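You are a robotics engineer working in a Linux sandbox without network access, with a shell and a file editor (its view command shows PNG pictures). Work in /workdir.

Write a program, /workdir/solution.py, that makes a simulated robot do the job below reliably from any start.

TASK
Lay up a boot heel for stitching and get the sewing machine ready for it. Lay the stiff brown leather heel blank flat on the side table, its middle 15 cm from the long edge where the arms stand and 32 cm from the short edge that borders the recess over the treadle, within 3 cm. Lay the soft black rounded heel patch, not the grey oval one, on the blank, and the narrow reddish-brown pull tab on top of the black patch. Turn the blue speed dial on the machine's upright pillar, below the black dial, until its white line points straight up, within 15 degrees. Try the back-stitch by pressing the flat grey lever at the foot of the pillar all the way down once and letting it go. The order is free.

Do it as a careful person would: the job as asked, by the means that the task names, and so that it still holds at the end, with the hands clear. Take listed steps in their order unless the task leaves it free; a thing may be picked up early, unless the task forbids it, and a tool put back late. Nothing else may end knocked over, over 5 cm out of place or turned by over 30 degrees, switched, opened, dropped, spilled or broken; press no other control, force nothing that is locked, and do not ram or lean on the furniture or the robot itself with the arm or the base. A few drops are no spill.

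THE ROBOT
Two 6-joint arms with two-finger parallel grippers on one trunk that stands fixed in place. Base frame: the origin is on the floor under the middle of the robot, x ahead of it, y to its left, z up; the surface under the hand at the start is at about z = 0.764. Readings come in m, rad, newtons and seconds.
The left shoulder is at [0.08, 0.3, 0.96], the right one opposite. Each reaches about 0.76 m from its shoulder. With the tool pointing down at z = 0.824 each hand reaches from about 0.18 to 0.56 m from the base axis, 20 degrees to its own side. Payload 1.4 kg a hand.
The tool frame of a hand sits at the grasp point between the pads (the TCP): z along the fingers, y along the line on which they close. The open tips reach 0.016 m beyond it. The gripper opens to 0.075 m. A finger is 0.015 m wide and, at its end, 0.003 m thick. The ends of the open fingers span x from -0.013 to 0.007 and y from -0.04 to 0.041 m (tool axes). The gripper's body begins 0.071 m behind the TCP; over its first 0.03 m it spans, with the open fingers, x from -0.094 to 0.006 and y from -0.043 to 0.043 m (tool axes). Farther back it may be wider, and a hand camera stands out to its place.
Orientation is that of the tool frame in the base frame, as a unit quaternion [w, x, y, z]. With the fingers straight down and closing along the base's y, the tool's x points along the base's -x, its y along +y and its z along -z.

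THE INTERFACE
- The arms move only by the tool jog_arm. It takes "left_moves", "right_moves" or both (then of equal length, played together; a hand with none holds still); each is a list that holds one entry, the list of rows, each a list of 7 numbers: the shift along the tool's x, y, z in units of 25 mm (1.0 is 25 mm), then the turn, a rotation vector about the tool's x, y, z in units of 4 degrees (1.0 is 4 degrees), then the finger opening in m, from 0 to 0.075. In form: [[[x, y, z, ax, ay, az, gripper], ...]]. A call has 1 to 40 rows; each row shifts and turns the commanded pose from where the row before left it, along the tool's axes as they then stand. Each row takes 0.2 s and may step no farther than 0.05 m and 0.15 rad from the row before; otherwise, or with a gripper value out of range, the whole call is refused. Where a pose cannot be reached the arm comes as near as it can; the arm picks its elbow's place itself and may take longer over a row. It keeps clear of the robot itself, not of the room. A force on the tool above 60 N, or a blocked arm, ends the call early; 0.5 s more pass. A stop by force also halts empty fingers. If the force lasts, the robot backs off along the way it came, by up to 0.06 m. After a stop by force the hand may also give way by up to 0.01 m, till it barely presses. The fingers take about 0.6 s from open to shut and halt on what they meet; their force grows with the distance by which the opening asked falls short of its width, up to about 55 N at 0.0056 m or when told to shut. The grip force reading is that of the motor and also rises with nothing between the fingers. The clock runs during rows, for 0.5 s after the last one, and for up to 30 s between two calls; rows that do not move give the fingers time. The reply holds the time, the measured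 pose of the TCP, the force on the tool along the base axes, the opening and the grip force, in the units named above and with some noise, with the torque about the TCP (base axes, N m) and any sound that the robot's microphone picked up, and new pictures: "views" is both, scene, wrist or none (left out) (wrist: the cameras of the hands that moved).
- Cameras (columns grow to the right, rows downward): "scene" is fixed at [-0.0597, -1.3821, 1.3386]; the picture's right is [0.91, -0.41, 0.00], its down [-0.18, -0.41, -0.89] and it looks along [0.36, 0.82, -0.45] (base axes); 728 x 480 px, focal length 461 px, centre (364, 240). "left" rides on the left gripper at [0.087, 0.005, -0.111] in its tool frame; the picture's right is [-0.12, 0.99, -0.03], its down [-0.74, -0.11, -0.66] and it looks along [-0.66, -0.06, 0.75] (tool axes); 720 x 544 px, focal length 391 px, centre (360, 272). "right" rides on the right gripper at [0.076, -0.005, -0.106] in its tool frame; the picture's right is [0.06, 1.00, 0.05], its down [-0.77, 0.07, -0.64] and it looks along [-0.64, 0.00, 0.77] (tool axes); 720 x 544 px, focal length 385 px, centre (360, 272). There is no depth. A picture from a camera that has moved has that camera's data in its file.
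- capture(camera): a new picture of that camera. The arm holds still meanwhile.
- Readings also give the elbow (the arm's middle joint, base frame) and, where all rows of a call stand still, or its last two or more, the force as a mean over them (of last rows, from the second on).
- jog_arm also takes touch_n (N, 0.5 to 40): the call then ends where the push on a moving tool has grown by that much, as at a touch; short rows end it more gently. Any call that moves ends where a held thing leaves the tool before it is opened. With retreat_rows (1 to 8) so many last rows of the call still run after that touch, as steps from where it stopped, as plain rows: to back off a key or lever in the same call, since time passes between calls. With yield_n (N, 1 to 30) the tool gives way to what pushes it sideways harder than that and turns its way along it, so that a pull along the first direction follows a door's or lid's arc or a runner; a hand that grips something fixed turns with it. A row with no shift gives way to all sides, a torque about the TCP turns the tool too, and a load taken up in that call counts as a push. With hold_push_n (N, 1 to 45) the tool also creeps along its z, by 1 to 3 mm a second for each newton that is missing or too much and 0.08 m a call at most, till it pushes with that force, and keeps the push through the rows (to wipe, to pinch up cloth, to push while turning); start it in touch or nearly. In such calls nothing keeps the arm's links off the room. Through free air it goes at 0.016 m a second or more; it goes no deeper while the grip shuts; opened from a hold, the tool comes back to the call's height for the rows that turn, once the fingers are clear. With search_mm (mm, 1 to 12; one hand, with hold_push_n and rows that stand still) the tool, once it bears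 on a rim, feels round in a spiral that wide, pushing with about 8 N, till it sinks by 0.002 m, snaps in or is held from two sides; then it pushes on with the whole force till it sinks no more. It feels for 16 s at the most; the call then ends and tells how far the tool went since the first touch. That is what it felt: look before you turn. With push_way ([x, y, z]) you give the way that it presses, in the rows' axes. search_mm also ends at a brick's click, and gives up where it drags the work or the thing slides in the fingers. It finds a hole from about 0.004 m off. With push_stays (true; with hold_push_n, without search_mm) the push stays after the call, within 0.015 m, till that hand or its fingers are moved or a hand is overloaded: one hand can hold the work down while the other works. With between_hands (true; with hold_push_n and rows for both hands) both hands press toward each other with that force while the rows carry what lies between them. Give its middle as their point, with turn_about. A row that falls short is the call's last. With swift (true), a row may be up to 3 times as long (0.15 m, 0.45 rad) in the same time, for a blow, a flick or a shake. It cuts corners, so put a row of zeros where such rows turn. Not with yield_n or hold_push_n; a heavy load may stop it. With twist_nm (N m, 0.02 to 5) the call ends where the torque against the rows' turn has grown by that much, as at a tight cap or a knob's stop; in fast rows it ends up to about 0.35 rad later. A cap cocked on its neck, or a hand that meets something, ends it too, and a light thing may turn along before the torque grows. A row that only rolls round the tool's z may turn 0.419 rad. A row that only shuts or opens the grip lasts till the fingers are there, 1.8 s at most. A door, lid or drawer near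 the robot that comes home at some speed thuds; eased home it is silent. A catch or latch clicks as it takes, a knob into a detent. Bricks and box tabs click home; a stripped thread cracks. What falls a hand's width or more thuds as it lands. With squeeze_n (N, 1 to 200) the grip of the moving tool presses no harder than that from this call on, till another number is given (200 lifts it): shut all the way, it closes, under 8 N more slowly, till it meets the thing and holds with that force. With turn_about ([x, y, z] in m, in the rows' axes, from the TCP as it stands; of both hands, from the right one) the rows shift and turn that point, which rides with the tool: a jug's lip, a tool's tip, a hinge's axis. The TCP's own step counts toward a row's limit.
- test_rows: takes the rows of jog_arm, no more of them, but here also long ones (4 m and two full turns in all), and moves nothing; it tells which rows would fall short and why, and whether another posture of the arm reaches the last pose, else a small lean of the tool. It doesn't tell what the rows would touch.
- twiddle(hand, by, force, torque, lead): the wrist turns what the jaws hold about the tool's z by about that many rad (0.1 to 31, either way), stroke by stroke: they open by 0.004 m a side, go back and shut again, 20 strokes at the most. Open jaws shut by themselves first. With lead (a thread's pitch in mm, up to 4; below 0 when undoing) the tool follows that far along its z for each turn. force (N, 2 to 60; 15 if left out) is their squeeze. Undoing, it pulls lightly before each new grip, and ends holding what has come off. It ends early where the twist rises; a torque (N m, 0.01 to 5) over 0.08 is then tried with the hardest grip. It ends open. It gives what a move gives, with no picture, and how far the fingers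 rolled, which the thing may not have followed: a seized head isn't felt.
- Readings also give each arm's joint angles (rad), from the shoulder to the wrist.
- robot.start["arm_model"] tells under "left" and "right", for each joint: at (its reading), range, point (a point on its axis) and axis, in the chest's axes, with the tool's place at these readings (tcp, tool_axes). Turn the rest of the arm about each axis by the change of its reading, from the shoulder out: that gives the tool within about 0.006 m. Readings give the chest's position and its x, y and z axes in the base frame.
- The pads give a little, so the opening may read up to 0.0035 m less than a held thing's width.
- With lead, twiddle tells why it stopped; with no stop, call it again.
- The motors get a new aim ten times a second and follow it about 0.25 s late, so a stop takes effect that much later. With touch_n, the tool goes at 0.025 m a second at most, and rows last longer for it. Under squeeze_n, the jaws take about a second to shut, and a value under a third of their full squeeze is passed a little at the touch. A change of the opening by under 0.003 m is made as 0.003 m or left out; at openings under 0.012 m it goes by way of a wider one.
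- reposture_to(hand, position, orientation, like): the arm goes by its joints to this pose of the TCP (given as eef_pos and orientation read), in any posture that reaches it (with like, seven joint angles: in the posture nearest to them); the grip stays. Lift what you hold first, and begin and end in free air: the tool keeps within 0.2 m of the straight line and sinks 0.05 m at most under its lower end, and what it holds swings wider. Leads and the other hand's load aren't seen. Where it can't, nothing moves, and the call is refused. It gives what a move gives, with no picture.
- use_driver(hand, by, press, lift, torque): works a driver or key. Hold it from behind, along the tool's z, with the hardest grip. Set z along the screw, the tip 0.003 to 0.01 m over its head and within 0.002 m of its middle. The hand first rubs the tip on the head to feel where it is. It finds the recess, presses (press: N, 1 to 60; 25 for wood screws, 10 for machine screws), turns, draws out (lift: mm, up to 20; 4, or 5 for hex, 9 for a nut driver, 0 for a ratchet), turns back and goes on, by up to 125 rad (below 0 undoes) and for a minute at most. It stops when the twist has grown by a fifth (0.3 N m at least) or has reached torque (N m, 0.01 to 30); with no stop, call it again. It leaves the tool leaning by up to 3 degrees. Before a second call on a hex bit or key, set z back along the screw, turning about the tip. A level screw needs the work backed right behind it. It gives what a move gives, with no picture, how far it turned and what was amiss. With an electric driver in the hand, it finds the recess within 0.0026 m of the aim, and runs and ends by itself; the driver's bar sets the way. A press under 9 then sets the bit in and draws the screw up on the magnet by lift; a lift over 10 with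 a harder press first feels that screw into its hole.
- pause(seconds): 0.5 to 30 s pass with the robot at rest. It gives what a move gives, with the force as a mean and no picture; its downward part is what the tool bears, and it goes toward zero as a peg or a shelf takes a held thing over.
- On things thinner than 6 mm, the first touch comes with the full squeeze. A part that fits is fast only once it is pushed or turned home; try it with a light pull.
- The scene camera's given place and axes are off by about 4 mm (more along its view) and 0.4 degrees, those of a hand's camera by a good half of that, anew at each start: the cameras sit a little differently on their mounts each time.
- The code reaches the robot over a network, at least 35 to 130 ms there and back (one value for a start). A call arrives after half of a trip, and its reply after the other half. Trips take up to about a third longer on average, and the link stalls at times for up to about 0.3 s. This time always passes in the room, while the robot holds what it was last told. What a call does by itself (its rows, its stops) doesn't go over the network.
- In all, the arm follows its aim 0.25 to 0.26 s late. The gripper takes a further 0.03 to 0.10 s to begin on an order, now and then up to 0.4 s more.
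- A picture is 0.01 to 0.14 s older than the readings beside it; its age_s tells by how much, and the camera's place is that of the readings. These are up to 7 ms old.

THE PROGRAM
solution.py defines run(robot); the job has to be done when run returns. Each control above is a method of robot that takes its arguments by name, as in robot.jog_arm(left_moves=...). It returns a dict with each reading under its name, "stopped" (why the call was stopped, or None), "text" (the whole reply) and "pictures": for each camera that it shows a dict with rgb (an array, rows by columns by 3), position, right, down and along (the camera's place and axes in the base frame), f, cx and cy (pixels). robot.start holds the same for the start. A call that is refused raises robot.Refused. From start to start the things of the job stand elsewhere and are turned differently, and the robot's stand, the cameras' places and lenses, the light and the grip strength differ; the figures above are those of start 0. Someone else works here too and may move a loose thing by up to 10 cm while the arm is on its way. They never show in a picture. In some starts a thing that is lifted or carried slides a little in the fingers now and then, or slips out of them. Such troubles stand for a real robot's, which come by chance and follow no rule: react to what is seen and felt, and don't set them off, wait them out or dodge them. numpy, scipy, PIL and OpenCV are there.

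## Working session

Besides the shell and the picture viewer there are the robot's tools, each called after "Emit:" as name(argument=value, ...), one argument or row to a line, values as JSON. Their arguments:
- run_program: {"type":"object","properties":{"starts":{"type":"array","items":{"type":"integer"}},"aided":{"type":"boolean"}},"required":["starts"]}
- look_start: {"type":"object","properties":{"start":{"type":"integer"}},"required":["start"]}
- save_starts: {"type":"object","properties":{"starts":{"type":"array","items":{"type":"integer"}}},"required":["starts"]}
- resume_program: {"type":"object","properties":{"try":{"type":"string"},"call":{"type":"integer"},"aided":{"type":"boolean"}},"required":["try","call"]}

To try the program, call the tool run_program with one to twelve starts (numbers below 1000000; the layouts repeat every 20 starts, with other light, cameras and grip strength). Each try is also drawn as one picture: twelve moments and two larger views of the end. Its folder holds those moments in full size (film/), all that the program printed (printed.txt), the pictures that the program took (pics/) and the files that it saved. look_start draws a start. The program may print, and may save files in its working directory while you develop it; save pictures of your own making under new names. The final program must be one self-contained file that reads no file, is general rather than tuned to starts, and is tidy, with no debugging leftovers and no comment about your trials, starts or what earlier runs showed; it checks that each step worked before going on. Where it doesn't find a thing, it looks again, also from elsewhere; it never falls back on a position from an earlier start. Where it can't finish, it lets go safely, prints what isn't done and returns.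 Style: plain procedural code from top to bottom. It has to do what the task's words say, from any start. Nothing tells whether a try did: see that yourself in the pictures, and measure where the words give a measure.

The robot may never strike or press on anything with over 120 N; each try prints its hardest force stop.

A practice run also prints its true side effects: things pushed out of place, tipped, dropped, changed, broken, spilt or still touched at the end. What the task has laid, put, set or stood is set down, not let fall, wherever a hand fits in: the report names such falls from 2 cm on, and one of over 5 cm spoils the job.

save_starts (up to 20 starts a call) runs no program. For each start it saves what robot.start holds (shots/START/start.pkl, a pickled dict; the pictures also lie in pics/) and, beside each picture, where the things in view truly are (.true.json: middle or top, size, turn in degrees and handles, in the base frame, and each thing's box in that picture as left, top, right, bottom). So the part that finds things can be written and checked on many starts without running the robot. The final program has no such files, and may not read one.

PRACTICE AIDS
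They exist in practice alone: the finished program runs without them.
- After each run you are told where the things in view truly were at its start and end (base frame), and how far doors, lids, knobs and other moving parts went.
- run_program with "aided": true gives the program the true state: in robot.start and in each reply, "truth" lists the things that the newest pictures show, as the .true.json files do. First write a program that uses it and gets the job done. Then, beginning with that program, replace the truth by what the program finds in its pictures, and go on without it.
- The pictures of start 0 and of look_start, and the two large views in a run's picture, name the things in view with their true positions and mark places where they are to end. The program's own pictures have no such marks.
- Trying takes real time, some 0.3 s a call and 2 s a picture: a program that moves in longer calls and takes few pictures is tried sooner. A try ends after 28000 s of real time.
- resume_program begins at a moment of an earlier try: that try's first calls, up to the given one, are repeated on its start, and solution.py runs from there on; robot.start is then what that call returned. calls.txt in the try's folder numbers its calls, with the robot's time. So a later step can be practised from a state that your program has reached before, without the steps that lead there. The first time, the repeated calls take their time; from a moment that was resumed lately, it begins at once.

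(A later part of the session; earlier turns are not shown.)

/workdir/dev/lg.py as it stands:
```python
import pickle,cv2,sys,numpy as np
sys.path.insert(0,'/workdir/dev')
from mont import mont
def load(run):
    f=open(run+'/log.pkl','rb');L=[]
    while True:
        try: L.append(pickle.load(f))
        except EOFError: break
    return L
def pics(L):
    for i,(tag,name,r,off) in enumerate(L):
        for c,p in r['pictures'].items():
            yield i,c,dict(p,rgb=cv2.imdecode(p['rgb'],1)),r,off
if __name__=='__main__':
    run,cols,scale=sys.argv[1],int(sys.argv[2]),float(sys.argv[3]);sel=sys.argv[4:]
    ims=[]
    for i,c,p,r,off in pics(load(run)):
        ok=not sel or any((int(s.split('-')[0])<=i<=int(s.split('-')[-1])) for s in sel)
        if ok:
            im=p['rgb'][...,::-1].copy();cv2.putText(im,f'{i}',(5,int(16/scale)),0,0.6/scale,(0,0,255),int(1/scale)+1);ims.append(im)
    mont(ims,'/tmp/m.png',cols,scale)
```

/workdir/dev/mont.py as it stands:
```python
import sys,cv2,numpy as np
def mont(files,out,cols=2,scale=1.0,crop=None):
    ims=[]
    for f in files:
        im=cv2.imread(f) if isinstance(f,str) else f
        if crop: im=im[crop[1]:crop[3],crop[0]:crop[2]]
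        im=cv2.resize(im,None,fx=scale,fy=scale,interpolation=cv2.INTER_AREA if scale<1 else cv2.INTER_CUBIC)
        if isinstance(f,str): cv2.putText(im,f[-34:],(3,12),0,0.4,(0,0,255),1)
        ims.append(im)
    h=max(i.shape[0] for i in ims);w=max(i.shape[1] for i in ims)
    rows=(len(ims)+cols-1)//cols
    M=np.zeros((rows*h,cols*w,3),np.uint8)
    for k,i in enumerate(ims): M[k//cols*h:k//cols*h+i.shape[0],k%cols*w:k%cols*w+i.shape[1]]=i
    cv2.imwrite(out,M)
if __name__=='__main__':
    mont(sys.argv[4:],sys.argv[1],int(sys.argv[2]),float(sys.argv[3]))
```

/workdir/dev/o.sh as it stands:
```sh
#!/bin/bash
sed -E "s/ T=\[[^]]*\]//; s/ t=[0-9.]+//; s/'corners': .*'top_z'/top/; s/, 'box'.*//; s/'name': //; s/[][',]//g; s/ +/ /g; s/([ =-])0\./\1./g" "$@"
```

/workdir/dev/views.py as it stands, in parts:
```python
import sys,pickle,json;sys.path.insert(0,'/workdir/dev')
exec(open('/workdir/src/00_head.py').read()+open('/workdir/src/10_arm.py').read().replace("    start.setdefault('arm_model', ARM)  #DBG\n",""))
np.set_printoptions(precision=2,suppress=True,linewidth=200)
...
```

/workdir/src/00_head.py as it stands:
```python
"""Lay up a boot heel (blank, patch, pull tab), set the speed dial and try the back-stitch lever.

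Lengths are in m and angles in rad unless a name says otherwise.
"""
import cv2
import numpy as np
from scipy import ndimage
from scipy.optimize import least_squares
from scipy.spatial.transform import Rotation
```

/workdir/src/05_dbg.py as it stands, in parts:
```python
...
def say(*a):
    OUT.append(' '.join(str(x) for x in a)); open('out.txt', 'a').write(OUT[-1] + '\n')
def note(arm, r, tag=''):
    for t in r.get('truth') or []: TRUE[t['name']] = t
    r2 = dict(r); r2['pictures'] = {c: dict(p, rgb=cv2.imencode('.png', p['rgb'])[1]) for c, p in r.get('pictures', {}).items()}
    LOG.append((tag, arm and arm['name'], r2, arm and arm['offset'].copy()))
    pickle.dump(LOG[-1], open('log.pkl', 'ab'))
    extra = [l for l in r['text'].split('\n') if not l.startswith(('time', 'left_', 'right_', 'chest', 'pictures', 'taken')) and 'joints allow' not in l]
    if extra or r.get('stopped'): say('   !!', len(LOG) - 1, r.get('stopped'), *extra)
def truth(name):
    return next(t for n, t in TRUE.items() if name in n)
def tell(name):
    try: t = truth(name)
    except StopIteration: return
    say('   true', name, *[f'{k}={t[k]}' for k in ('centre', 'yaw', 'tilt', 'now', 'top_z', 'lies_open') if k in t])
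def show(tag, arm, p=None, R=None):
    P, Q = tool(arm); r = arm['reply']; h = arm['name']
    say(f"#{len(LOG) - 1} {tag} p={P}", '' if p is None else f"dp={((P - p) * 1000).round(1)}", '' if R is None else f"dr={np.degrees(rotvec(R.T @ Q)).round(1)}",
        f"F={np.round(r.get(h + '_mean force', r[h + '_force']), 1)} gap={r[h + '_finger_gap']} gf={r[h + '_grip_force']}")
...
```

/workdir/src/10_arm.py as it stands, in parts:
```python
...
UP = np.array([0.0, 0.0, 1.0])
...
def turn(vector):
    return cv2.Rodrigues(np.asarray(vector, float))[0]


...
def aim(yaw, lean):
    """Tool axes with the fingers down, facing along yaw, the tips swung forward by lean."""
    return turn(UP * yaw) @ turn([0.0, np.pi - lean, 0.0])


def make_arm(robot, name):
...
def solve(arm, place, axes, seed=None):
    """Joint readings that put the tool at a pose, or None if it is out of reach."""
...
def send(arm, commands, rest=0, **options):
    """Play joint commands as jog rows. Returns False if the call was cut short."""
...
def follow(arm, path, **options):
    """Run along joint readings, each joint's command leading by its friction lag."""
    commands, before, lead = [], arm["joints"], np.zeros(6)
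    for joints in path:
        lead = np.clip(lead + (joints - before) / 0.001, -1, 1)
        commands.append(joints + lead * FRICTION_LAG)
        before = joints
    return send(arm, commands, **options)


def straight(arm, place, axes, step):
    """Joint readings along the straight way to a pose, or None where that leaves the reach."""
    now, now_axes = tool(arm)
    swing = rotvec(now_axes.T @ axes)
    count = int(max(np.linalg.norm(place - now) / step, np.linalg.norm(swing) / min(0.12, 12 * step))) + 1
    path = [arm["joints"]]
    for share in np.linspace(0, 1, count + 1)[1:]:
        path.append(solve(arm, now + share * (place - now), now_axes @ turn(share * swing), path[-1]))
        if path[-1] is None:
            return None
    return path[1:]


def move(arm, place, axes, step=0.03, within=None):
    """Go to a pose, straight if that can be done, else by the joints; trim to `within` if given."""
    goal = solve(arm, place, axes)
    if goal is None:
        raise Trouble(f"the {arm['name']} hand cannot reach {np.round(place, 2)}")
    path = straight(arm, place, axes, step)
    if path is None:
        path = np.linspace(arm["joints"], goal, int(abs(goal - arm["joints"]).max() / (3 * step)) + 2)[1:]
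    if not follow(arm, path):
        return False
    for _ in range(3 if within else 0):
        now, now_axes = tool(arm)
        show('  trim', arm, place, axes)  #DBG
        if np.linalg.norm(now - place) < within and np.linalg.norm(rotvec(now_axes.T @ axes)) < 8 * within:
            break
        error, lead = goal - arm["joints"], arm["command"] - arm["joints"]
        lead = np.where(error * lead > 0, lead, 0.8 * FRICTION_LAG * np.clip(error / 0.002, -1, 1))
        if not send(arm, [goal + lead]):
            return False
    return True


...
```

```bash
cd /workdir; dev/o.sh runs/008_start2/out.txt | sed 's/true \(reverse\|speed\) centre.* now/now/' | cut -c1-200; python3 dev/lg.py runs/008_start2 4 0.4 2 24 31-45
```

```text
#1 over p=.5381 .3561 .8875 dp=4. .3 9.3 dr= .1 -1.7 .2 F=-9.4 -1. -1.3 gap=.0 gf=.1
 now=-.0
#3 touch p=.5368 .3549 .8682 dp= 2.6 -.9 8. dr= .1 -1.4 -.2 F=-.4 .4 3.5 gap=.0 gf=.1
 now=.1
#5 F4 p=.5278 .3541 .8636 dp=-6.3 -1.7 -1.5 dr=-.1 1.1 -.2 F=.3 .6 .7 gap=.0 gf=.0
 now=2.7
#7 F6 p=.5219 .3535 .8522 dp=-12.3 -2.3 -8.4 dr=-.1 3. -.1 F=2.2 .9 2.7 gap=.0 gf=.0
 now=7.2
 !! 9 None heard: thud
#9 F8 p=.5166 .3533 .8376 dp=-17.6 -2.5 -11.6 dr=-.1 4.4 -.1 F=1.4 .5 3. gap=.0 gf=.4
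 now=13.4
#11 F10 p=.5156 .3529 .8336 dp=-18.5 -2.9 -1. dr=-.1 4.7 -.1 F=-1.3 .7 12.9 gap=.0 gf=.1
 now=14.0
#13 F12 p=.5159 .3533 .8332 dp=-18.3 -2.5 2.7 dr=-.1 4.3 . F=-1. .1 15.7 gap=.0 gf=.2
 now=14.0
#15 F14 p=.5155 .3535 .833 dp=-18.6 -2.4 2.8 dr=-.1 4.2 . F=-4. -.1 17.1 gap=.0 gf=.1
 now=14.0
#17 F16 p=.5157 .3535 .8323 dp=-18.4 -2.3 2.3 dr=-.1 4.2 . F=-2.8 . 19.3 gap=.0 gf=.1
 now=14.0
#19 F19 p=.5143 .3531 .8307 dp=-19.8 -2.7 1.4 dr=-.2 4.6 -.1 F=-4.5 .4 21. gap=.0 gf=.0
 now=14.0
#21 F22 p=.513 .353 .829 dp=-21.1 -2.9 1.4 dr=-.2 5. -.1 F=-5.8 .4 24.2 gap=.0 gf=.0
 now=14.0
#23 F26 p=.5095 .3525 .8223 dp=-24.6 -3.3 -3.7 dr=-.2 5.9 -.1 F=-3.2 .6 27.4 gap=.0 gf=.1
 now=14.0
#26 up p=.5372 .3552 .8948 dp= 3.1 -.6 8.8 dr= .1 -1.3 .1 F=-.2 .5 -2.1 gap=.0 gf=.1
 now=-.0
#28 v p=.4769 .2745 .9516 dp= 2.6 -.1 8.6 dr= .1 -1.1 .1 F=5.4 1.1 2.4 gap=.0 gf=.1
#30 v p=.5404 .2316 .9521 dp=1.1 .5 9.1 dr= .3 -1. . F=.8 .7 3.4 gap=.0497 gf=.0
#32 v p=.5702 .2331 .9503 dp= 1.2 -1.2 7.3 dr=-.2 -.9 . F=-4.5 .9 1.9 gap=.0497 gf=.0
#34 in p=.5891 .2341 .9554 dp=-6.8 -3. 12.4 dr=-.8 -1.3 -.4 F=-25.3 2.3 2.8 gap=.0493 gf=.1
 now=55.0
#36 grip p=.5894 .2314 .9534 F=-19.5 .2 4.1 gap=.0313 gf=17.0
 now=55.4
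#38 turn p=.5881 .2417 .9542 dp=-7.8 4.6 11.2 dr=-.6 -1.2 2. F=-16.9 .3 6.6 gap=.0256 gf=18.7
 now=8.0
 now=7.9
#42 out p=.5409 .2286 .9513 dp= 1.7 -2.6 8.3 dr= .5 -1. . F= 4.5 1.9 -1.7 gap=.0504 gf=.0
 now=7.9
```

View /tmp/m.png

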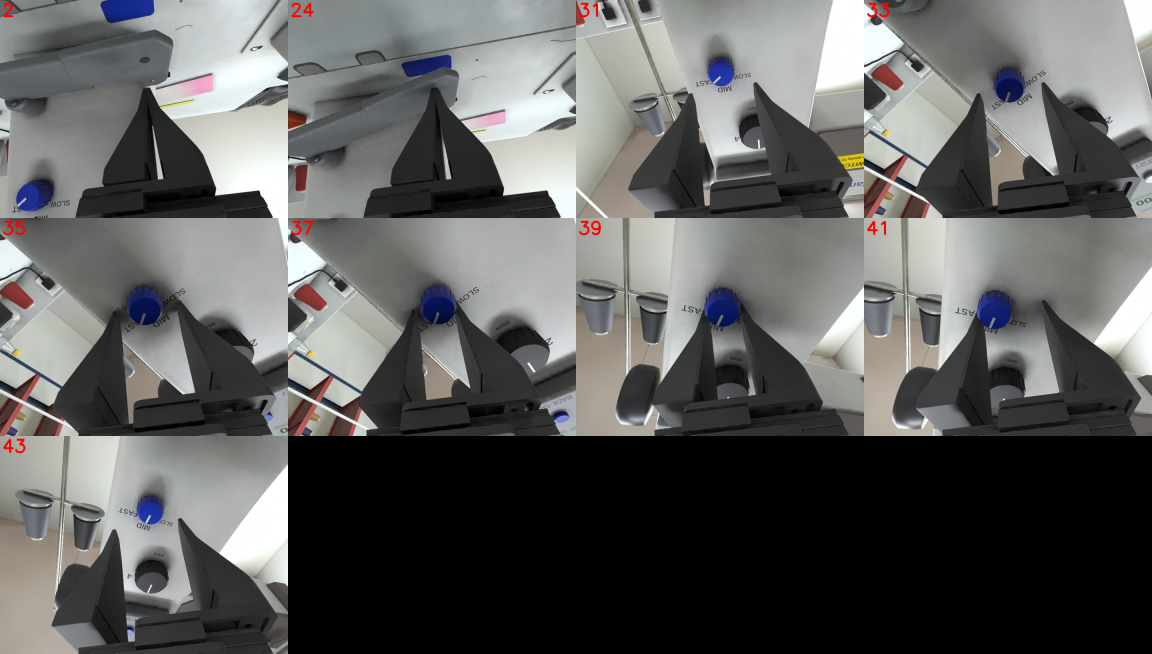

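```bash
cd /workdir
python3 - <<'E'
s=open('/workdir/src/10_arm.py').read()
s=s.replace('''    path = [arm["joints"]]
    for share in np.linspace(0, 1, count + 1)[1:]:
''','''    path = [arm["joints"]]
    for share in eased(count):
''')
s=s.replace('''def straight(arm''','''def eased(count):
    """Shares of a way in about `count` even steps, with shorter ones to start and to stop."""
    shares = np.cumsum([0.1, 0.5] + [1.0] * max(count - 1, 0) + [0.5, 0.15])
    return shares / shares[-1]


def straight(arm''')
s=s.replace('''        path = np.linspace(arm["joints"], goal, int(abs(goal - arm["joints"]).max() / (3 * step)) + 2)[1:]
''','''        swing = goal - arm["joints"]
        path = arm["joints"] + eased(int(abs(swing).max() / (3 * step)) + 1)[:, None] * swing
''')
s=s.replace('''    return send(arm, commands, **options)
''','''    ok = send(arm, commands, **options); pickle.dump((lead, arm['joints'] - arm['command'], arm['joints'], arm['name']), open('lag.pkl', 'ab')); return ok  #DBG
    return send(arm, commands, **options)
''')
open('/workdir/src/10_arm.py','w').write(s)
E
cat > dev/e6.py <<'E'
VIEWS={'right':[(0.37,-0.23,0.90,-25,25,-20),(0.38,-0.06,0.92,-20,30,10),(0.41,-0.16,1.01,0,10,-5),(0.28,-0.09,0.99,0,0,0),(0.33,-0.12,0.97,90,0,0),(0.40,-0.21,1.0,95,-10,10),(0.44,-0.36,0.96,75,25,0),(0.43,-0.38,0.91,95,10,30)],
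'left':[(0.36,0.30,1.03,-105,25,-25),(0.35,0.28,0.97,-90,-5,0),(0.39,-0.06,0.94,-45,30,20),(0.38,-0.06,0.90,5,30,5),(0.41,0.08,0.90,-5,25,25),(0.38,0.17,0.95,0,40,0)]}
def snap(arm,tag):
    r=arm['robot'].capture(camera=arm['name']);r=dict(arm['reply'],pictures=r['pictures'],truth=r['truth']);note(arm,r,tag)
def run(robot):
    note(None,robot.start,'start')
    A=make_arm(robot,'right');L=make_arm(robot,'left')
    def mv(arm,p,R,**kw):
        try: move(arm,np.array(p),R,**kw);show('',arm,p,R)
        except Trouble as e: say(e)
    def survey(arm):
        for x in VIEWS[arm['name']]:
            mv(arm,x[:3],aim(*np.radians(x[3:5]))@turn([np.radians(x[5]),0,0]));snap(arm,'survey')
    mv(L,[0.33,0.42,0.95],aim(0,0))
    survey(A)
    B=truth('blank');z=B['foot_top_z'][0];yaw=np.radians(B['yaw']);T=turn(UP*yaw)
    def at(p,dz): return np.array([p[0],p[1],z+dz])
    mv(A,[0.38,-0.2,0.92],aim(0,0))
    for name in ('blank','black heel','pull tab'):
        c=np.array(truth(name)['centre']);tell(name)
        R=next(aim(yaw+np.radians(dy),np.radians(l)) for l in ([-25,-20,-15] if c[0]<0.29 else [])+list(range(0,45,5)) for dy in (0,5,10,15) if solve(A,at(c,0.07),aim(yaw+np.radians(dy),np.radians(l))) is not None)
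        mv(A,at(c,0.07),R);snap(A,'hover '+name)
        mv(A,at(c,0.04),R,step=0.008);snap(A,'hover '+name);tell(name)
        mv(A,at(c,0.07),R,step=0.008)
    mv(A,[0.33,-0.42,0.95],aim(0,0))
    survey(L)
    d=np.array(truth('speed dial')['centre']);hd=np.array(truth('reverse')['handles'][0])
    mv(L,d+T@[-0.10,0.0,-0.02],aim(yaw,0.9));snap(L,'dial')
    mv(L,d+T@[-0.07,0.0,0.0],aim(yaw,1.4));snap(L,'dial')
    mv(L,d+T@[-0.055,0.0,0.0],turn(T[:,0]*0.48)@aim(yaw,1.4),step=0.008);snap(L,'dial')
    mv(L,d+T@[-0.055,0.0,0.0],turn(-T[:,0]*0.48)@aim(yaw,1.4),step=0.008);snap(L,'dial')
    mv(L,hd+T@[-0.06,-0.02,0.09],aim(yaw,0.3));snap(L,'lever')
    mv(L,hd+T@[-0.02,0.0,0.06],aim(yaw,0.6));snap(L,'lever')
    for name in ('blank','black heel','pull tab'): tell(name)
E
cat src/00_head.py src/05_dbg.py src/10_arm.py dev/e6.py > solution.py
```

```text
(no output)
```

Emit:
run_program(
  starts=[103,113,116,117,104,112,101,115,119,108],
  aided=true,
)

```text
start 103: the program ran to its end; ended at 86 s after 58 calls; force stops 0; side effects: reverse lever was not taken as far as it goes; picture: runs/009_start103/film.png
truly, at the start (base frame, m): speed dial middle [0.658, 0.115, 0.931], turned to 55.0 degrees (shut -60.0, open 60.0); reverse lever middle [0.628, 0.175, 0.832], turned to -0.0 degrees (shut 0.0, open 14.0); flat heel counter blank middle [0.251, -0.101, 0.757], turned -5.0 degrees; front of the side table top [0.295, -0.573, 0.756], turned -95.0 degrees; black heel patch middle [0.542, -0.051, 0.756], its own corners [[0.501, -0.018, 0.756], [0.497, -0.077, 0.756], [0.584, -0.076, 0.756], [0.587, -0.033, 0.756]], 100% lying open; brown pull tab middle [0.536, -0.261, 0.756], its own corners [[0.474, -0.243, 0.756], [0.472, -0.27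, 0.756], [0.597, -0.28, 0.756], [0.599, -0.253, 0.756]], 100% lying open; grey toe patch middle [0.28, -0.452, 0.756], its own corners [[0.237, -0.419, 0.756], [0.237, -0.485, 0.756], [0.323, -0.474, 0.756], [0.322, -0.429, 0.756]], 100% lying open; winder spindle middle [0.68, -0.207, 0.817], turned to 0.0 degrees (shut 0.0, open 360.0); boot buckle middle [0.66, -0.453, 0.818], turned -58.0 degrees; green winder key middle [0.673, -0.147, 0.815], slid to -0.0 (shut 0.0, open 0.002); stitch length dial middle [0.659, 0.145, 1.016], turned to 0.0 degrees (shut -60.0, open 60.0); boot buckle middle [0.743, -0.41, 0.821], turned -74.0 degrees; spare boot upper middle [0.72, -0.493, 0.783], its own corners [[0.471, -0.425, 0.761], [0.46, -0.673, 0.757], [0.969, -0.569, 0.757], [0.859, -0.357, 0.756]], 93% lying open; hook cover middle [0.729, 0.463, 0.921], turned to -0.0 degrees (shut 0.0, open 120.0); red bobbin middle [0.671, -0.076, 0.764], turned -92.0 degrees; power switch middle [0.64, 0.104, 1.118], turned to 12.0 degrees (shut -12.0, open 12.0)
truly, at the end (base frame, m): speed dial middle [0.658, 0.115, 0.931], turned to 55.0 degrees (shut -60.0, open 60.0); reverse lever middle [0.628, 0.175, 0.832], turned to -0.0 degrees (shut 0.0, open 14.0); flat heel counter blank middle [0.251, -0.101, 0.757], turned -5.0 degrees; front of the side table top [0.295, -0.573, 0.756], turned -95.0 degrees; black heel patch middle [0.542, -0.051, 0.756], its own corners [[0.501, -0.018, 0.756], [0.497, -0.077, 0.756], [0.584, -0.076, 0.756], [0.587, -0.033, 0.756]], 100% lying open; brown pull tab middle [0.536, -0.261, 0.756], its own corners [[0.474, -0.243, 0.756], [0.472, -0.27, 0.756], [0.597, -0.28, 0.756], [0.599, -0.253, 0.756]], 100% lying open; stitch length dial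 middle [0.659, 0.145, 1.016], turned to 0.0 degrees (shut -60.0, open 60.0); grey toe patch middle [0.28, -0.452, 0.756], its own corners [[0.237, -0.419, 0.756], [0.237, -0.485, 0.756], [0.323, -0.474, 0.756], [0.322, -0.429, 0.756]], 100% lying open; hook cover middle [0.729, 0.463, 0.921], turned to -0.0 degrees (shut 0.0, open 120.0); power switch middle [0.64, 0.104, 1.118], turned to 12.0 degrees (shut -12.0, open 12.0); black bobbin middle [0.674, 0.0, 0.764], turned -92.0 degrees; empty bobbin middle [0.716, -0.001, 0.764], turned -92.0 degrees; lid of the mint box middle [0.873, 0.114, 0.84], turned to -0.0 degrees (shut 0.0, open 110.0); grey bobbin middle [0.673, -0.038, 0.764], turned -92.0 degrees; mint spares box middle [0.873, 0.114, 0.796], turned -94.0 degrees; red bobbin dish middle [0.694, -0.038, 0.762], turned -92.0 degrees
truly, parts that move: speed dial turns from -60 (shut) to 60 (open) degrees: 55 at the start, 55 to 55 on the way, 55 at the end; reverse lever turns from 0 (shut) to 14 (open) degrees: -0 at the start, -0 to -0 on the way, -0 at the end; winder spindle turns from 0 (shut) to 360 (open) degrees: 0 at the start, 0 to 0 on the way, 0 at the end; green winder key slides from 0 (shut) to 2 (open) mm: -0 at the start, -0 to -0 on the way, -0 at the end; stitch length dial turns from -60 (shut) to 60 (open) degrees: 0 at the start, 0 to 0 on the way, 0 at the end; hook cover turns from 0 (shut) to 120 (open) degrees: -0 at the start, -0 to -0 on the way, -0 at the end; power switch turns from -12 (shut) to 12 (open) degrees: 12 at the start, 12 to 12 on the way, 12 at the end; handwheel turns from 0 (shut) to 360 (open) degrees: 0 at the start, 0 to 0 on the way, 0 at the end

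start 113: the program ran to its end; ended at 86 s after 58 calls; force stops 0; side effects: reverse lever was not taken as far as it goes; picture: runs/009_start113/film.png
truly, at the start (base frame, m): speed dial middle [0.62, 0.045, 0.931], turned to 55.0 degrees (shut -60.0, open 60.0); reverse lever middle [0.591, 0.105, 0.833], turned to -0.0 degrees (shut 0.0, open 14.0); flat heel counter blank middle [0.225, -0.084, 0.758], turned -6.0 degrees; front of the side table top [0.243, -0.636, 0.756], turned -96.0 degrees; black heel patch middle [0.501, -0.119, 0.757], its own corners [[0.46, -0.085, 0.757], [0.455, -0.144, 0.757], [0.541, -0.145, 0.757], [0.546, -0.102, 0.757]], 100% lying open; brown pull tab middle [0.49, -0.329, 0.757], its own corners [[0.429, -0.309, 0.757], [0.426, -0.336, 0.757], [0.55, -0.349, 0.757], [0.553, -0.322, 0.757]], 100% lying open; winder spindle middle [0.635, -0.278, 0.817], turned to 0.0 degrees (shut 0.0, open 360.0); green winder key middle [0.629, -0.217, 0.815], slid to -0.0 (shut 0.0, open 0.002); grey toe patch middle [0.23, -0.514, 0.757], its own corners [[0.188, -0.48, 0.757], [0.187, -0.547, 0.757], [0.272, -0.537, 0.757], [0.273, -0.492, 0.757]], 100% lying open; boot buckle middle [0.61, -0.523, 0.818], turned -60.0 degrees; stitch length dial middle [0.622, 0.075, 1.016], turned to 0.0 degrees (shut -60.0, open 60.0); white bobbin middle [0.694, -0.166, 0.765], turned -95.0 degrees; red bobbin dish middle [0.676, -0.126, 0.763], turned -95.0 degrees; boot buckle middle [0.694, -0.482, 0.821], turned -75.0 degrees; black bobbin middle [0.658, -0.087, 0.765], turned -95.0 degrees; empty bobbin middle [0.697, -0.128, 0.765], turned -95.0 degrees
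truly, at the end (base frame, m): speed dial middle [0.62, 0.045, 0.931], turned to 55.0 degrees (shut -60.0, open 60.0); reverse lever middle [0.591, 0.105, 0.833], turned to -0.0 degrees (shut 0.0, open 14.0); flat heel counter blank middle [0.224, -0.164, 0.758], turned -6.0 degrees; front of the side table top [0.243, -0.636, 0.756], turned -96.0 degrees; black heel patch middle [0.501, -0.119, 0.757], its own corners [[0.46, -0.085, 0.757], [0.455, -0.144, 0.757], [0.541, -0.145, 0.757], [0.546, -0.102, 0.757]], 100% lying open; brown pull tab middle [0.49, -0.329, 0.757], its own corners [[0.429, -0.309, 0.757], [0.426, -0.336, 0.757], [0.55, -0.349, 0.757], [0.553, -0.322, 0.757]], 100% lying open; stitch length dial middle [0.622, 0.075, 1.016], turned to 0.0 degrees (shut -60.0, open 60.0); grey toe patch middle [0.23, -0.514, 0.757], its own corners [[0.188, -0.48, 0.757], [0.187, -0.547, 0.757], [0.272, -0.537, 0.757], [0.273, -0.492, 0.757]], 100% lying open; power switch middle [0.601, 0.034, 1.118], turned to 12.0 degrees (shut -12.0, open 12.0); black bobbin middle [0.658, -0.087, 0.765], turned -95.0 degrees; handwheel middle [0.67, -0.034, 1.131], turned to 0.0 degrees (shut 0.0, open 360.0); boot buckle middle [0.61, -0.523, 0.818], turned -60.0 degrees; empty bobbin middle [0.7, -0.09, 0.765], turned -95.0 degrees; lid of the mint box middle [0.865, 0.051, 0.84], turned to -0.0 degrees (shut 0.0, open 110.0); mint spares box middle [0.865, 0.051, 0.797], turned -96.0 degrees; notebook cover middle [0.881, 0.188, 0.761], turned to -0.0 degrees (shut 0.0, open 178.0)
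truly, parts that move: speed dial turns from -60 (shut) to 60 (open) degrees: 55 at the start, 55 to 55 on the way, 55 at the end; reverse lever turns from 0 (shut) to 14 (open) degrees: -0 at the start, -0 to -0 on the way, -0 at the end; winder spindle turns from 0 (shut) to 360 (open) degrees: 0 at the start, 0 to 0 on the way, 0 at the end; green winder key slides from 0 (shut) to 2 (open) mm: -0 at the start, -0 to -0 on the way, -0 at the end; stitch length dial turns from -60 (shut) to 60 (open) degrees: 0 at the start, 0 to 0 on the way, 0 at the end; power switch turns from -12 (shut) to 12 (open) degrees: 12 at the start, 12 to 12 on the way, 12 at the end; handwheel turns from 0 (shut) to 360 (open) degrees: 0 at the start, 0 to 0 on the way, 0 at the end; roller foot turns from 0 (shut) to 360 (open) degrees: -0 at the start, -0 to -0 on the way, -0 at the end

start 116: the program ran to its end; ended at 87 s after 58 calls; force stops 0; side effects: reverse lever was not taken as far as it goes; picture: runs/009_start116/film.png
truly, at the start (base frame, m): speed dial middle [0.596, 0.153, 0.932], turned to 55.0 degrees (shut -60.0, open 60.0); reverse lever middle [0.561, 0.209, 0.834], turned to -0.0 degrees (shut 0.0, open 14.0); flat heel counter blank middle [0.216, -0.018, 0.759], turned 1.0 degrees; front of the side table top [0.297, -0.565, 0.757], turned -89.0 degrees; black heel patch middle [0.496, -0.023, 0.758], its own corners [[0.452, 0.006, 0.758], [0.453, -0.053, 0.758], [0.54, -0.044, 0.758], [0.539, -0.001, 0.758]], 100% lying open; brown pull tab middle [0.508, -0.233, 0.758], its own corners [[0.446, -0.22, 0.758], [0.446, -0.247, 0.758], [0.571, -0.246, 0.758], [0.571, -0.219, 0.758]], 100% lying open; grey toe patch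 middle [0.271, -0.446, 0.758], its own corners [[0.225, -0.417, 0.758], [0.232, -0.483, 0.758], [0.316, -0.464, 0.758], [0.311, -0.419, 0.758]], 100% lying open; stitch length dial middle [0.595, 0.183, 1.017], turned to 0.0 degrees (shut -60.0, open 60.0); boot buckle middle [0.649, -0.413, 0.819], turned -53.0 degrees; hook cover middle [0.636, 0.506, 0.922], turned to -0.0 degrees (shut 0.0, open 120.0); boot buckle middle [0.729, -0.362, 0.823], turned -69.0 degrees; spare boot upper middle [0.713, -0.447, 0.785], its own corners [[0.459, -0.402, 0.763], [0.471, -0.65, 0.759], [0.968, -0.501, 0.758], [0.839, -0.299, 0.758]], 93% lying open; roller foot middle [0.624, 0.559, 0.954], turned to -0.0 degrees (shut 0.0, open 360.0); knee lifter middle [0.544, 0.27, 0.557], turned to -0.0 degrees (shut 0.0, open 14.0); red bobbin middle [0.649, -0.043, 0.766], turned -94.0 degrees; black bobbin middle [0.654, 0.033, 0.766], turned -94.0 degrees
truly, at the end (base frame, m): speed dial middle [0.596, 0.153, 0.932], turned to 55.0 degrees (shut -60.0, open 60.0); reverse lever middle [0.561, 0.209, 0.834], turned to -0.0 degrees (shut 0.0, open 14.0); flat heel counter blank middle [0.216, -0.018, 0.759], turned 1.0 degrees; front of the side table top [0.297, -0.565, 0.757], turned -89.0 degrees; black heel patch middle [0.496, -0.023, 0.758], its own corners [[0.452, 0.006, 0.758], [0.453, -0.053, 0.758], [0.54, -0.044, 0.758], [0.539, -0.001, 0.758]], 100% lying open; brown pull tab middle [0.508, -0.233, 0.758], its own corners [[0.446, -0.22, 0.758], [0.446, -0.247, 0.758], [0.571, -0.246, 0.758], [0.571, -0.219, 0.758]], 100% lying open; stitch length dial middle [0.595, 0.183, 1.017], turned to 0.0 degrees (shut -60.0, open 60.0); grey toe patch middle [0.271, -0.446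, 0.758], its own corners [[0.225, -0.417, 0.758], [0.232, -0.483, 0.758], [0.316, -0.464, 0.758], [0.311, -0.419, 0.758]], 100% lying open; black bobbin middle [0.654, 0.033, 0.766], turned -94.0 degrees; lid of the mint box middle [0.815, 0.17, 0.842], turned to -0.0 degrees (shut 0.0, open 110.0); mint spares box middle [0.815, 0.17, 0.798], turned -92.0 degrees; empty bobbin middle [0.696, 0.03, 0.766], turned -94.0 degrees; handwheel middle [0.655, 0.08, 1.132], turned to 0.0 degrees (shut 0.0, open 360.0); grey bobbin middle [0.651, -0.005, 0.766], turned -94.0 degrees; boot buckle middle [0.649, -0.413, 0.819], turned -53.0 degrees; notebook cover middle [0.84, 0.324, 0.762], turned to -0.0 degrees (shut 0.0, open 178.0)
truly, parts that move: speed dial turns from -60 (shut) to 60 (open) degrees: 55 at the start, 55 to 55 on the way, 55 at the end; reverse lever turns from 0 (shut) to 14 (open) degrees: -0 at the start, -0 to -0 on the way, -0 at the end; stitch length dial turns from -60 (shut) to 60 (open) degrees: 0 at the start, 0 to 0 on the way, 0 at the end; hook cover turns from 0 (shut) to 120 (open) degrees: -0 at the start, -0 to -0 on the way, -0 at the end; roller foot turns from 0 (shut) to 360 (open) degrees: -0 at the start, -0 to -0 on the way, -0 at the end; knee lifter turns from 0 (shut) to 14 (open) degrees: -0 at the start, -0 to -0 on the way, -0 at the end; winder spindle turns from 0 (shut) to 360 (open) degrees: 0 at the start, 0 to 0 on the way, 0 at the end; green winder key slides from 0 (shut) to 2 (open) mm: -0 at the start, -0 to -0 on the way, -0 at the end

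start 117: the program ran to its end; ended at 88 s after 58 calls; force stops 0; side effects: reverse lever was not taken as far as it goes; picture: runs/009_start117/film.png
truly, at the start (base frame, m): speed dial middle [0.573, 0.231, 0.927], turned to 55.0 degrees (shut -60.0, open 60.0); reverse lever middle [0.535, 0.286, 0.829], turned to -0.0 degrees (shut 0.0, open 14.0); flat heel counter blank middle [0.365, 0.15, 0.754], turned 4.0 degrees; front of the side table top [0.314, -0.502, 0.752], turned -86.0 degrees; black heel patch middle [0.483, 0.05, 0.753], its own corners [[0.438, 0.077, 0.753], [0.442, 0.018, 0.753], [0.528, 0.031, 0.753], [0.525, 0.075, 0.753]], 100% lying open; brown pull tab middle [0.507, -0.159, 0.753], its own corners [[0.444, -0.15, 0.753], [0.445, -0.176, 0.753], [0.57, -0.168, 0.753], [0.568, -0.141, 0.753]], 100% lying open; grey toe patch middle [0.281, -0.384, 0.753], its own corners [[0.234, -0.358, 0.753], [0.244, -0.424, 0.753], [0.327, -0.4, 0.753], [0.32, -0.356, 0.753]], 100% lying open; stitch length dial middle [0.57, 0.261, 1.012], turned to 0.0 degrees (shut -60.0, open 60.0); boot buckle middle [0.658, -0.33, 0.814], turned -50.0 degrees; power switch middle [0.557, 0.217, 1.115], turned to 12.0 degrees (shut -12.0, open 12.0); spare boot upper middle [0.723, -0.361, 0.78], its own corners [[0.466, -0.33, 0.757], [0.492, -0.578, 0.753], [0.98, -0.401, 0.753], [0.841, -0.207, 0.753]], 93% lying open; winder spindle middle [0.642, -0.085, 0.813], turned to 0.0 degrees (shut 0.0, open 360.0); boot buckle middle [0.734, -0.276, 0.817], turned -66.0 degrees; empty bobbin middle [0.684, 0.122, 0.761], turned -78.0 degrees; grey bobbin middle [0.651, 0.076, 0.761], turned -78.0 degrees; handwheel middle [0.636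, 0.162, 1.127], turned to 0.0 degrees (shut 0.0, open 360.0)
truly, at the end (base frame, m): speed dial middle [0.573, 0.231, 0.927], turned to 55.0 degrees (shut -60.0, open 60.0); reverse lever middle [0.535, 0.286, 0.829], turned to -0.0 degrees (shut 0.0, open 14.0); flat heel counter blank middle [0.365, 0.15, 0.754], turned 4.0 degrees; front of the side table top [0.314, -0.502, 0.752], turned -86.0 degrees; black heel patch middle [0.483, 0.05, 0.753], its own corners [[0.438, 0.077, 0.753], [0.442, 0.018, 0.753], [0.528, 0.031, 0.753], [0.525, 0.075, 0.753]], 100% lying open; brown pull tab middle [0.507, -0.159, 0.753], its own corners [[0.444, -0.15, 0.753], [0.445, -0.176, 0.753], [0.57, -0.168, 0.753], [0.568, -0.141, 0.753]], 100% lying open; stitch length dial middle [0.57, 0.261, 1.012], turned to 0.0 degrees (shut -60.0, open 60.0); grey toe patch middle [0.281, -0.384, 0.753], its own corners [[0.234, -0.358, 0.753], [0.244, -0.424, 0.753], [0.327, -0.4, 0.753], [0.32, -0.356, 0.753]], 100% lying open; hook cover middle [0.594, 0.586, 0.917], turned to -0.0 degrees (shut 0.0, open 120.0); power switch middle [0.557, 0.217, 1.115], turned to 12.0 degrees (shut -12.0, open 12.0); black bobbin middle [0.643, 0.113, 0.761], turned -78.0 degrees; lid of the mint box middle [0.8, 0.273, 0.837], turned to -0.0 degrees (shut 0.0, open 110.0); empty bobbin middle [0.684, 0.122, 0.761], turned -78.0 degrees; notebook cover middle [0.79, 0.422, 0.757], turned to -0.0 degrees (shut 0.0, open 178.0); mint spares box middle [0.8, 0.273, 0.793], turned -81.0 degrees; pink tally notebook middle [0.79, 0.422, 0.754], turned -96.0 degrees
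truly, parts that move: speed dial turns from -60 (shut) to 60 (open) degrees: 55 at the start, 55 to 55 on the way, 55 at the end; reverse lever turns from 0 (shut) to 14 (open) degrees: -0 at the start, -0 to -0 on the way, -0 at the end; stitch length dial turns from -60 (shut) to 60 (open) degrees: 0 at the start, 0 to 0 on the way, 0 at the end; power switch turns from -12 (shut) to 12 (open) degrees: 12 at the start, 12 to 12 on the way, 12 at the end; winder spindle turns from 0 (shut) to 360 (open) degrees: 0 at the start, 0 to 0 on the way, 0 at the end; handwheel turns from 0 (shut) to 360 (open) degrees: 0 at the start, 0 to 0 on the way, 0 at the end; green winder key slides from 0 (shut) to 2 (open) mm: -0 at the start, -0 to -0 on the way, -0 at the end; foot lifter lever turns from 0 (shut) to 60 (open) degrees: 0 at the start, 0 to 0 on the way, 0 at the end

start 104: the program ran to its end; ended at 88 s after 58 calls; force stops 0; side effects: reverse lever was not taken as far as it goes; picture: runs/009_start104/film.png
truly, at the start (base frame, m): speed dial middle [0.584, 0.178, 0.938], turned to 55.0 degrees (shut -60.0, open 60.0); reverse lever middle [0.549, 0.234, 0.84], turned to -0.0 degrees (shut 0.0, open 14.0); flat heel counter blank middle [0.441, 0.075, 0.765], turned 0.0 degrees; front of the side table top [0.281, -0.539, 0.763], turned -90.0 degrees; black heel patch middle [0.483, 0.002, 0.764], its own corners [[0.439, 0.031, 0.764], [0.44, -0.028, 0.764], [0.526, -0.02, 0.764], [0.526, 0.024, 0.764]], 100% lying open; brown pull tab middle [0.494, -0.208, 0.764], its own corners [[0.432, -0.195, 0.764], [0.432, -0.222, 0.764], [0.557, -0.221, 0.764], [0.557, -0.194, 0.764]], 100% lying open; grey toe patch middle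 [0.256, -0.42, 0.764], its own corners [[0.21, -0.391, 0.764], [0.216, -0.457, 0.764], [0.3, -0.438, 0.764], [0.296, -0.393, 0.764]], 100% lying open; stitch length dial middle [0.583, 0.208, 1.023], turned to 0.0 degrees (shut -60.0, open 60.0); boot buckle middle [0.634, -0.388, 0.825], turned -53.0 degrees; spare boot upper middle [0.698, -0.423, 0.791], its own corners [[0.443, -0.377, 0.768], [0.454, -0.625, 0.764], [0.952, -0.478, 0.764], [0.825, -0.276, 0.764]], 93% lying open; boot buckle middle [0.714, -0.339, 0.829], turned -69.0 degrees; hook cover middle [0.625, 0.53, 0.928], turned to -0.0 degrees (shut 0.0, open 120.0); black bobbin middle [0.587, 0.069, 0.772], turned -89.0 degrees; empty bobbin middle [0.629, 0.07, 0.772], turned -89.0 degrees; grey bobbin middle [0.588, 0.031, 0.772], turned -89.0 degrees; knee lifter middle [0.532, 0.295, 0.563], turned to -0.0 degrees (shut 0.0, open 14.0)
truly, at the end (base frame, m): speed dial middle [0.584, 0.178, 0.938], turned to 55.0 degrees (shut -60.0, open 60.0); reverse lever middle [0.549, 0.234, 0.84], turned to -0.0 degrees (shut 0.0, open 14.0); flat heel counter blank middle [0.441, 0.075, 0.765], turned 0.0 degrees; front of the side table top [0.281, -0.539, 0.763], turned -90.0 degrees; black heel patch middle [0.483, 0.002, 0.764], its own corners [[0.439, 0.031, 0.764], [0.44, -0.028, 0.764], [0.526, -0.02, 0.764], [0.526, 0.024, 0.764]], 100% lying open; brown pull tab middle [0.494, -0.208, 0.764], its own corners [[0.432, -0.195, 0.764], [0.432, -0.222, 0.764], [0.557, -0.221, 0.764], [0.557, -0.194, 0.764]], 100% lying open; stitch length dial middle [0.583, 0.208, 1.023], turned to 0.0 degrees (shut -60.0, open 60.0); grey toe patch middle [0.256, -0.42, 0.764], its own corners [[0.21, -0.391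, 0.764], [0.216, -0.457, 0.764], [0.3, -0.438, 0.764], [0.296, -0.393, 0.764]], 100% lying open; hook cover middle [0.625, 0.53, 0.928], turned to -0.0 degrees (shut 0.0, open 120.0); power switch middle [0.567, 0.164, 1.126], turned to 12.0 degrees (shut -12.0, open 12.0); black bobbin middle [0.587, 0.069, 0.772], turned -89.0 degrees; empty bobbin middle [0.629, 0.07, 0.772], turned -89.0 degrees; grey bobbin middle [0.588, 0.031, 0.772], turned -89.0 degrees; red bobbin dish middle [0.609, 0.032, 0.77], turned -89.0 degrees; boot buckle middle [0.634, -0.388, 0.825], turned -53.0 degrees; empty bobbin middle [0.63, 0.032, 0.772], turned -89.0 degrees
truly, parts that move: speed dial turns from -60 (shut) to 60 (open) degrees: 55 at the start, 55 to 55 on the way, 55 at the end; reverse lever turns from 0 (shut) to 14 (open) degrees: -0 at the start, -0 to -0 on the way, -0 at the end; stitch length dial turns from -60 (shut) to 60 (open) degrees: 0 at the start, 0 to 0 on the way, 0 at the end; hook cover turns from 0 (shut) to 120 (open) degrees: -0 at the start, -0 to -0 on the way, -0 at the end; knee lifter turns from 0 (shut) to 14 (open) degrees: -0 at the start, -0 to -0 on the way, -0 at the end; green winder key slides from 0 (shut) to 2 (open) mm: -0 at the start, -0 to -0 on the way, -0 at the end; winder spindle turns from 0 (shut) to 360 (open) degrees: 0 at the start, 0 to 0 on the way, 0 at the end; roller foot turns from 0 (shut) to 360 (open) degrees: -0 at the start, -0 to -0 on the way, -0 at the end

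start 112: the program ran to its end; ended at 83 s after 58 calls; force stops 0; side effects: reverse lever was not taken as far as it goes; picture: runs/009_start112/film.png
truly, at the start (base frame, m): speed dial middle [0.611, 0.092, 0.942], turned to 55.0 degrees (shut -60.0, open 60.0); reverse lever middle [0.577, 0.149, 0.844], turned to -0.0 degrees (shut 0.0, open 14.0); flat heel counter blank middle [0.324, -0.189, 0.769], turned 0.0 degrees; front of the side table top [0.299, -0.621, 0.767], turned -90.0 degrees; black heel patch middle [0.508, -0.083, 0.768], its own corners [[0.465, -0.053, 0.768], [0.464, -0.112, 0.768], [0.551, -0.105, 0.768], [0.551, -0.061, 0.768]], 100% lying open; brown pull tab middle [0.517, -0.293, 0.768], its own corners [[0.454, -0.279, 0.768], [0.454, -0.306, 0.768], [0.579, -0.307, 0.768], [0.579, -0.28, 0.768]], 100% lying open; grey toe patch middle [0.275, -0.501, 0.768], its own corners [[0.23, -0.471, 0.768], [0.235, -0.538, 0.768], [0.32, -0.52, 0.768], [0.316, -0.475, 0.768]], 100% lying open; winder spindle middle [0.657, -0.229, 0.828], turned to 0.0 degrees (shut 0.0, open 360.0); green winder key middle [0.645, -0.169, 0.826], slid to -0.0 (shut 0.0, open 0.002); hook cover middle [0.657, 0.443, 0.932], turned to -0.0 degrees (shut 0.0, open 120.0); stitch length dial middle [0.611, 0.122, 1.027], turned to 0.0 degrees (shut -60.0, open 60.0); boot buckle middle [0.654, -0.475, 0.829], turned -54.0 degrees; grey bobbin middle [0.621, -0.056, 0.776], turned -104.0 degrees; red bobbin dish middle [0.641, -0.061, 0.774], turned -104.0 degrees; boot buckle middle [0.734, -0.426, 0.832], turned -70.0 degrees; knee lifter middle [0.561, 0.21, 0.567], turned to -0.0 degrees (shut 0.0, open 14.0)
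truly, at the end (base frame, m): speed dial middle [0.611, 0.092, 0.942], turned to 55.0 degrees (shut -60.0, open 60.0); reverse lever middle [0.577, 0.149, 0.844], turned to -0.0 degrees (shut 0.0, open 14.0); flat heel counter blank middle [0.324, -0.189, 0.769], turned 0.0 degrees; front of the side table top [0.299, -0.621, 0.767], turned -90.0 degrees; black heel patch middle [0.508, -0.083, 0.768], its own corners [[0.465, -0.053, 0.768], [0.464, -0.112, 0.768], [0.551, -0.105, 0.768], [0.551, -0.061, 0.768]], 100% lying open; brown pull tab middle [0.517, -0.293, 0.768], its own corners [[0.454, -0.279, 0.768], [0.454, -0.306, 0.768], [0.579, -0.307, 0.768], [0.579, -0.28, 0.768]], 100% lying open; stitch length dial middle [0.611, 0.122, 1.027], turned to 0.0 degrees (shut -60.0, open 60.0); grey toe patch middle [0.275, -0.501, 0.768], its own corners [[0.23, -0.471, 0.768], [0.235, -0.538, 0.768], [0.32, -0.52, 0.768], [0.316, -0.475, 0.768]], 100% lying open; hook cover middle [0.657, 0.443, 0.932], turned to -0.0 degrees (shut 0.0, open 120.0); power switch middle [0.594, 0.079, 1.13], turned to 12.0 degrees (shut -12.0, open 12.0); black bobbin middle [0.629, -0.019, 0.776], turned -104.0 degrees; roller foot middle [0.647, 0.496, 0.963], turned to -0.0 degrees (shut 0.0, open 360.0); empty bobbin middle [0.67, -0.029, 0.776], turned -104.0 degrees; grey bobbin middle [0.621, -0.056, 0.776], turned -104.0 degrees; red bobbin dish middle [0.641, -0.061, 0.774], turned -104.0 degrees; handwheel middle [0.669, 0.017, 1.142], turned to 0.0 degrees (shut 0.0, open 360.0)
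truly, parts that move: speed dial turns from -60 (shut) to 60 (open) degrees: 55 at the start, 55 to 55 on the way, 55 at the end; reverse lever turns from 0 (shut) to 14 (open) degrees: -0 at the start, -0 to -0 on the way, -0 at the end; winder spindle turns from 0 (shut) to 360 (open) degrees: 0 at the start, 0 to 0 on the way, 0 at the end; green winder key slides from 0 (shut) to 2 (open) mm: -0 at the start, -0 to -0 on the way, -0 at the end; hook cover turns from 0 (shut) to 120 (open) degrees: -0 at the start, -0 to -0 on the way, -0 at the end; stitch length dial turns from -60 (shut) to 60 (open) degrees: 0 at the start, 0 to 0 on the way, 0 at the end; knee lifter turns from 0 (shut) to 14 (open) degrees: -0 at the start, -0 to -0 on the way, -0 at the end; power switch turns from -12 (shut) to 12 (open) degrees: 12 at the start, 12 to 12 on the way, 12 at the end

start 101: the program ran to its end; ended at 88 s after 58 calls; force stops 0; side effects: reverse lever was not taken as far as it goes; picture: runs/009_start101/film.png
truly, at the start (base frame, m): speed dial middle [0.624, 0.196, 0.942], turned to 55.0 degrees (shut -60.0, open 60.0); reverse lever middle [0.584, 0.248, 0.844], turned to -0.0 degrees (shut 0.0, open 14.0); flat heel counter blank middle [0.418, -0.077, 0.769], turned 6.0 degrees; front of the side table top [0.392, -0.547, 0.767], turned -84.0 degrees; black heel patch middle [0.541, 0.011, 0.768], its own corners [[0.494, 0.036, 0.768], [0.501, -0.023, 0.768], [0.586, -0.006, 0.768], [0.581, 0.037, 0.768]], 100% lying open; brown pull tab middle [0.572, -0.197, 0.768], its own corners [[0.508, -0.19, 0.768], [0.511, -0.217, 0.768], [0.635, -0.204, 0.768], [0.633, -0.177, 0.768]], 100% lying open; grey toe patch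 middle [0.355, -0.43, 0.768], its own corners [[0.306, -0.405, 0.768], [0.319, -0.471, 0.768], [0.401, -0.444, 0.768], [0.392, -0.4, 0.768]], 100% lying open; stitch length dial middle [0.62, 0.225, 1.027], turned to 0.0 degrees (shut -60.0, open 60.0); thread tension nut middle [0.572, 0.522, 1.064], turned to 0.0 degrees (shut -90.0, open 90.0); power switch middle [0.609, 0.181, 1.13], turned to 12.0 degrees (shut -12.0, open 12.0); boot buckle middle [0.729, -0.363, 0.829], turned -48.0 degrees; knee lifter middle [0.562, 0.307, 0.567], turned to -0.0 degrees (shut 0.0, open 14.0); winder spindle middle [0.705, -0.118, 0.829], turned to 0.0 degrees (shut 0.0, open 360.0); green winder key middle [0.687, -0.059, 0.826], slid to -0.0 (shut 0.0, open 0.002); grey bobbin middle [0.686, 0.048, 0.776], turned -85.0 degrees; spare boot upper middle [0.795, -0.392, 0.795], its own corners [[0.537, -0.37, 0.772], [0.572, -0.616, 0.768], [1.053, -0.422, 0.768], [0.907, -0.233, 0.768]], 93% lying open
truly, at the end (base frame, m): speed dial middle [0.624, 0.196, 0.942], turned to 55.0 degrees (shut -60.0, open 60.0); reverse lever middle [0.584, 0.248, 0.844], turned to -0.0 degrees (shut 0.0, open 14.0); flat heel counter blank middle [0.418, -0.077, 0.769], turned 6.0 degrees; front of the side table top [0.392, -0.547, 0.767], turned -84.0 degrees; black heel patch middle [0.541, 0.011, 0.768], its own corners [[0.494, 0.036, 0.768], [0.501, -0.023, 0.768], [0.586, -0.006, 0.768], [0.581, 0.037, 0.768]], 100% lying open; brown pull tab middle [0.572, -0.197, 0.768], its own corners [[0.508, -0.19, 0.768], [0.511, -0.217, 0.768], [0.635, -0.204, 0.768], [0.633, -0.177, 0.768]], 100% lying open; stitch length dial middle [0.62, 0.225, 1.027], turned to 0.0 degrees (shut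 -60.0, open 60.0); grey toe patch middle [0.355, -0.43, 0.768], its own corners [[0.306, -0.405, 0.768], [0.319, -0.471, 0.768], [0.401, -0.444, 0.768], [0.392, -0.4, 0.768]], 100% lying open; hook cover middle [0.632, 0.55, 0.932], turned to -0.0 degrees (shut 0.0, open 120.0); thread tension nut middle [0.572, 0.522, 1.064], turned to 0.0 degrees (shut -90.0, open 90.0); power switch middle [0.609, 0.181, 1.13], turned to 12.0 degrees (shut -12.0, open 12.0); black bobbin middle [0.682, 0.085, 0.776], turned -85.0 degrees; handwheel middle [0.689, 0.128, 1.142], turned to 0.0 degrees (shut 0.0, open 360.0); grey bobbin middle [0.686, 0.048, 0.776], turned -85.0 degrees; lid of the mint box middle [0.864, 0.251, 0.852], turned to -0.0 degrees (shut 0.0, open 110.0); notebook cover middle [0.84, 0.398, 0.772], turned to -0.0 degrees (shut 0.0, open 178.0)
truly, parts that move: speed dial turns from -60 (shut) to 60 (open) degrees: 55 at the start, 55 to 55 on the way, 55 at the end; reverse lever turns from 0 (shut) to 14 (open) degrees: -0 at the start, -0 to -0 on the way, -0 at the end; stitch length dial turns from -60 (shut) to 60 (open) degrees: 0 at the start, 0 to 0 on the way, 0 at the end; thread tension nut turns from -90 (shut) to 90 (open) degrees: 0 at the start, 0 to 0 on the way, 0 at the end; power switch turns from -12 (shut) to 12 (open) degrees: 12 at the start, 12 to 12 on the way, 12 at the end; knee lifter turns from 0 (shut) to 14 (open) degrees: -0 at the start, -0 to -0 on the way, -0 at the end; winder spindle turns from 0 (shut) to 360 (open) degrees: 0 at the start, 0 to 0 on the way, 0 at the end; green winder key slides from 0 (shut) to 2 (open) mm: -0 at the start, -0 to -0 on the way, -0 at the end

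start 115: the program ran to its end; ended at 87 s after 58 calls; force stops 0; side effects: reverse lever was not taken as far as it goes; picture: runs/009_start115/film.png
truly, at the start (base frame, m): speed dial middle [0.587, 0.142, 0.938], turned to 55.0 degrees (shut -60.0, open 60.0); reverse lever middle [0.558, 0.201, 0.84], turned to -0.0 degrees (shut 0.0, open 14.0); flat heel counter blank middle [0.262, 0.038, 0.765], turned -5.0 degrees; front of the side table top [0.218, -0.543, 0.763], turned -95.0 degrees; black heel patch middle [0.47, -0.023, 0.764], its own corners [[0.429, 0.01, 0.764], [0.424, -0.049, 0.764], [0.511, -0.049, 0.764], [0.515, -0.005, 0.764]], 100% lying open; brown pull tab middle [0.461, -0.233, 0.764], its own corners [[0.4, -0.214, 0.764], [0.398, -0.241, 0.764], [0.522, -0.252, 0.764], [0.524, -0.225, 0.764]], 100% lying open; boot buckle middle [0.583, -0.426, 0.825], turned -59.0 degrees; grey toe patch middle [0.203, -0.421, 0.764], its own corners [[0.161, -0.388, 0.764], [0.161, -0.454, 0.764], [0.246, -0.444, 0.764], [0.246, -0.399, 0.764]], 100% lying open; stitch length dial middle [0.589, 0.172, 1.023], turned to 0.0 degrees (shut -60.0, open 60.0); boot buckle middle [0.667, -0.384, 0.829], turned -75.0 degrees; spare boot upper middle [0.643, -0.467, 0.791], its own corners [[0.394, -0.397, 0.768], [0.381, -0.645, 0.764], [0.891, -0.546, 0.764], [0.783, -0.332, 0.764]], 93% lying open; hook cover middle [0.662, 0.489, 0.928], turned to -0.0 degrees (shut 0.0, open 120.0); red bobbin middle [0.594, -0.059, 0.772], turned -100.0 degrees; white bobbin middle [0.635, -0.066, 0.772], turned -100.0 degrees; knee lifter middle [0.547, 0.264, 0.563], turned to -0.0 degrees (shut 0.0, open 14.0); roller foot middle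 [0.656, 0.542, 0.959], turned to -0.0 degrees (shut 0.0, open 360.0)
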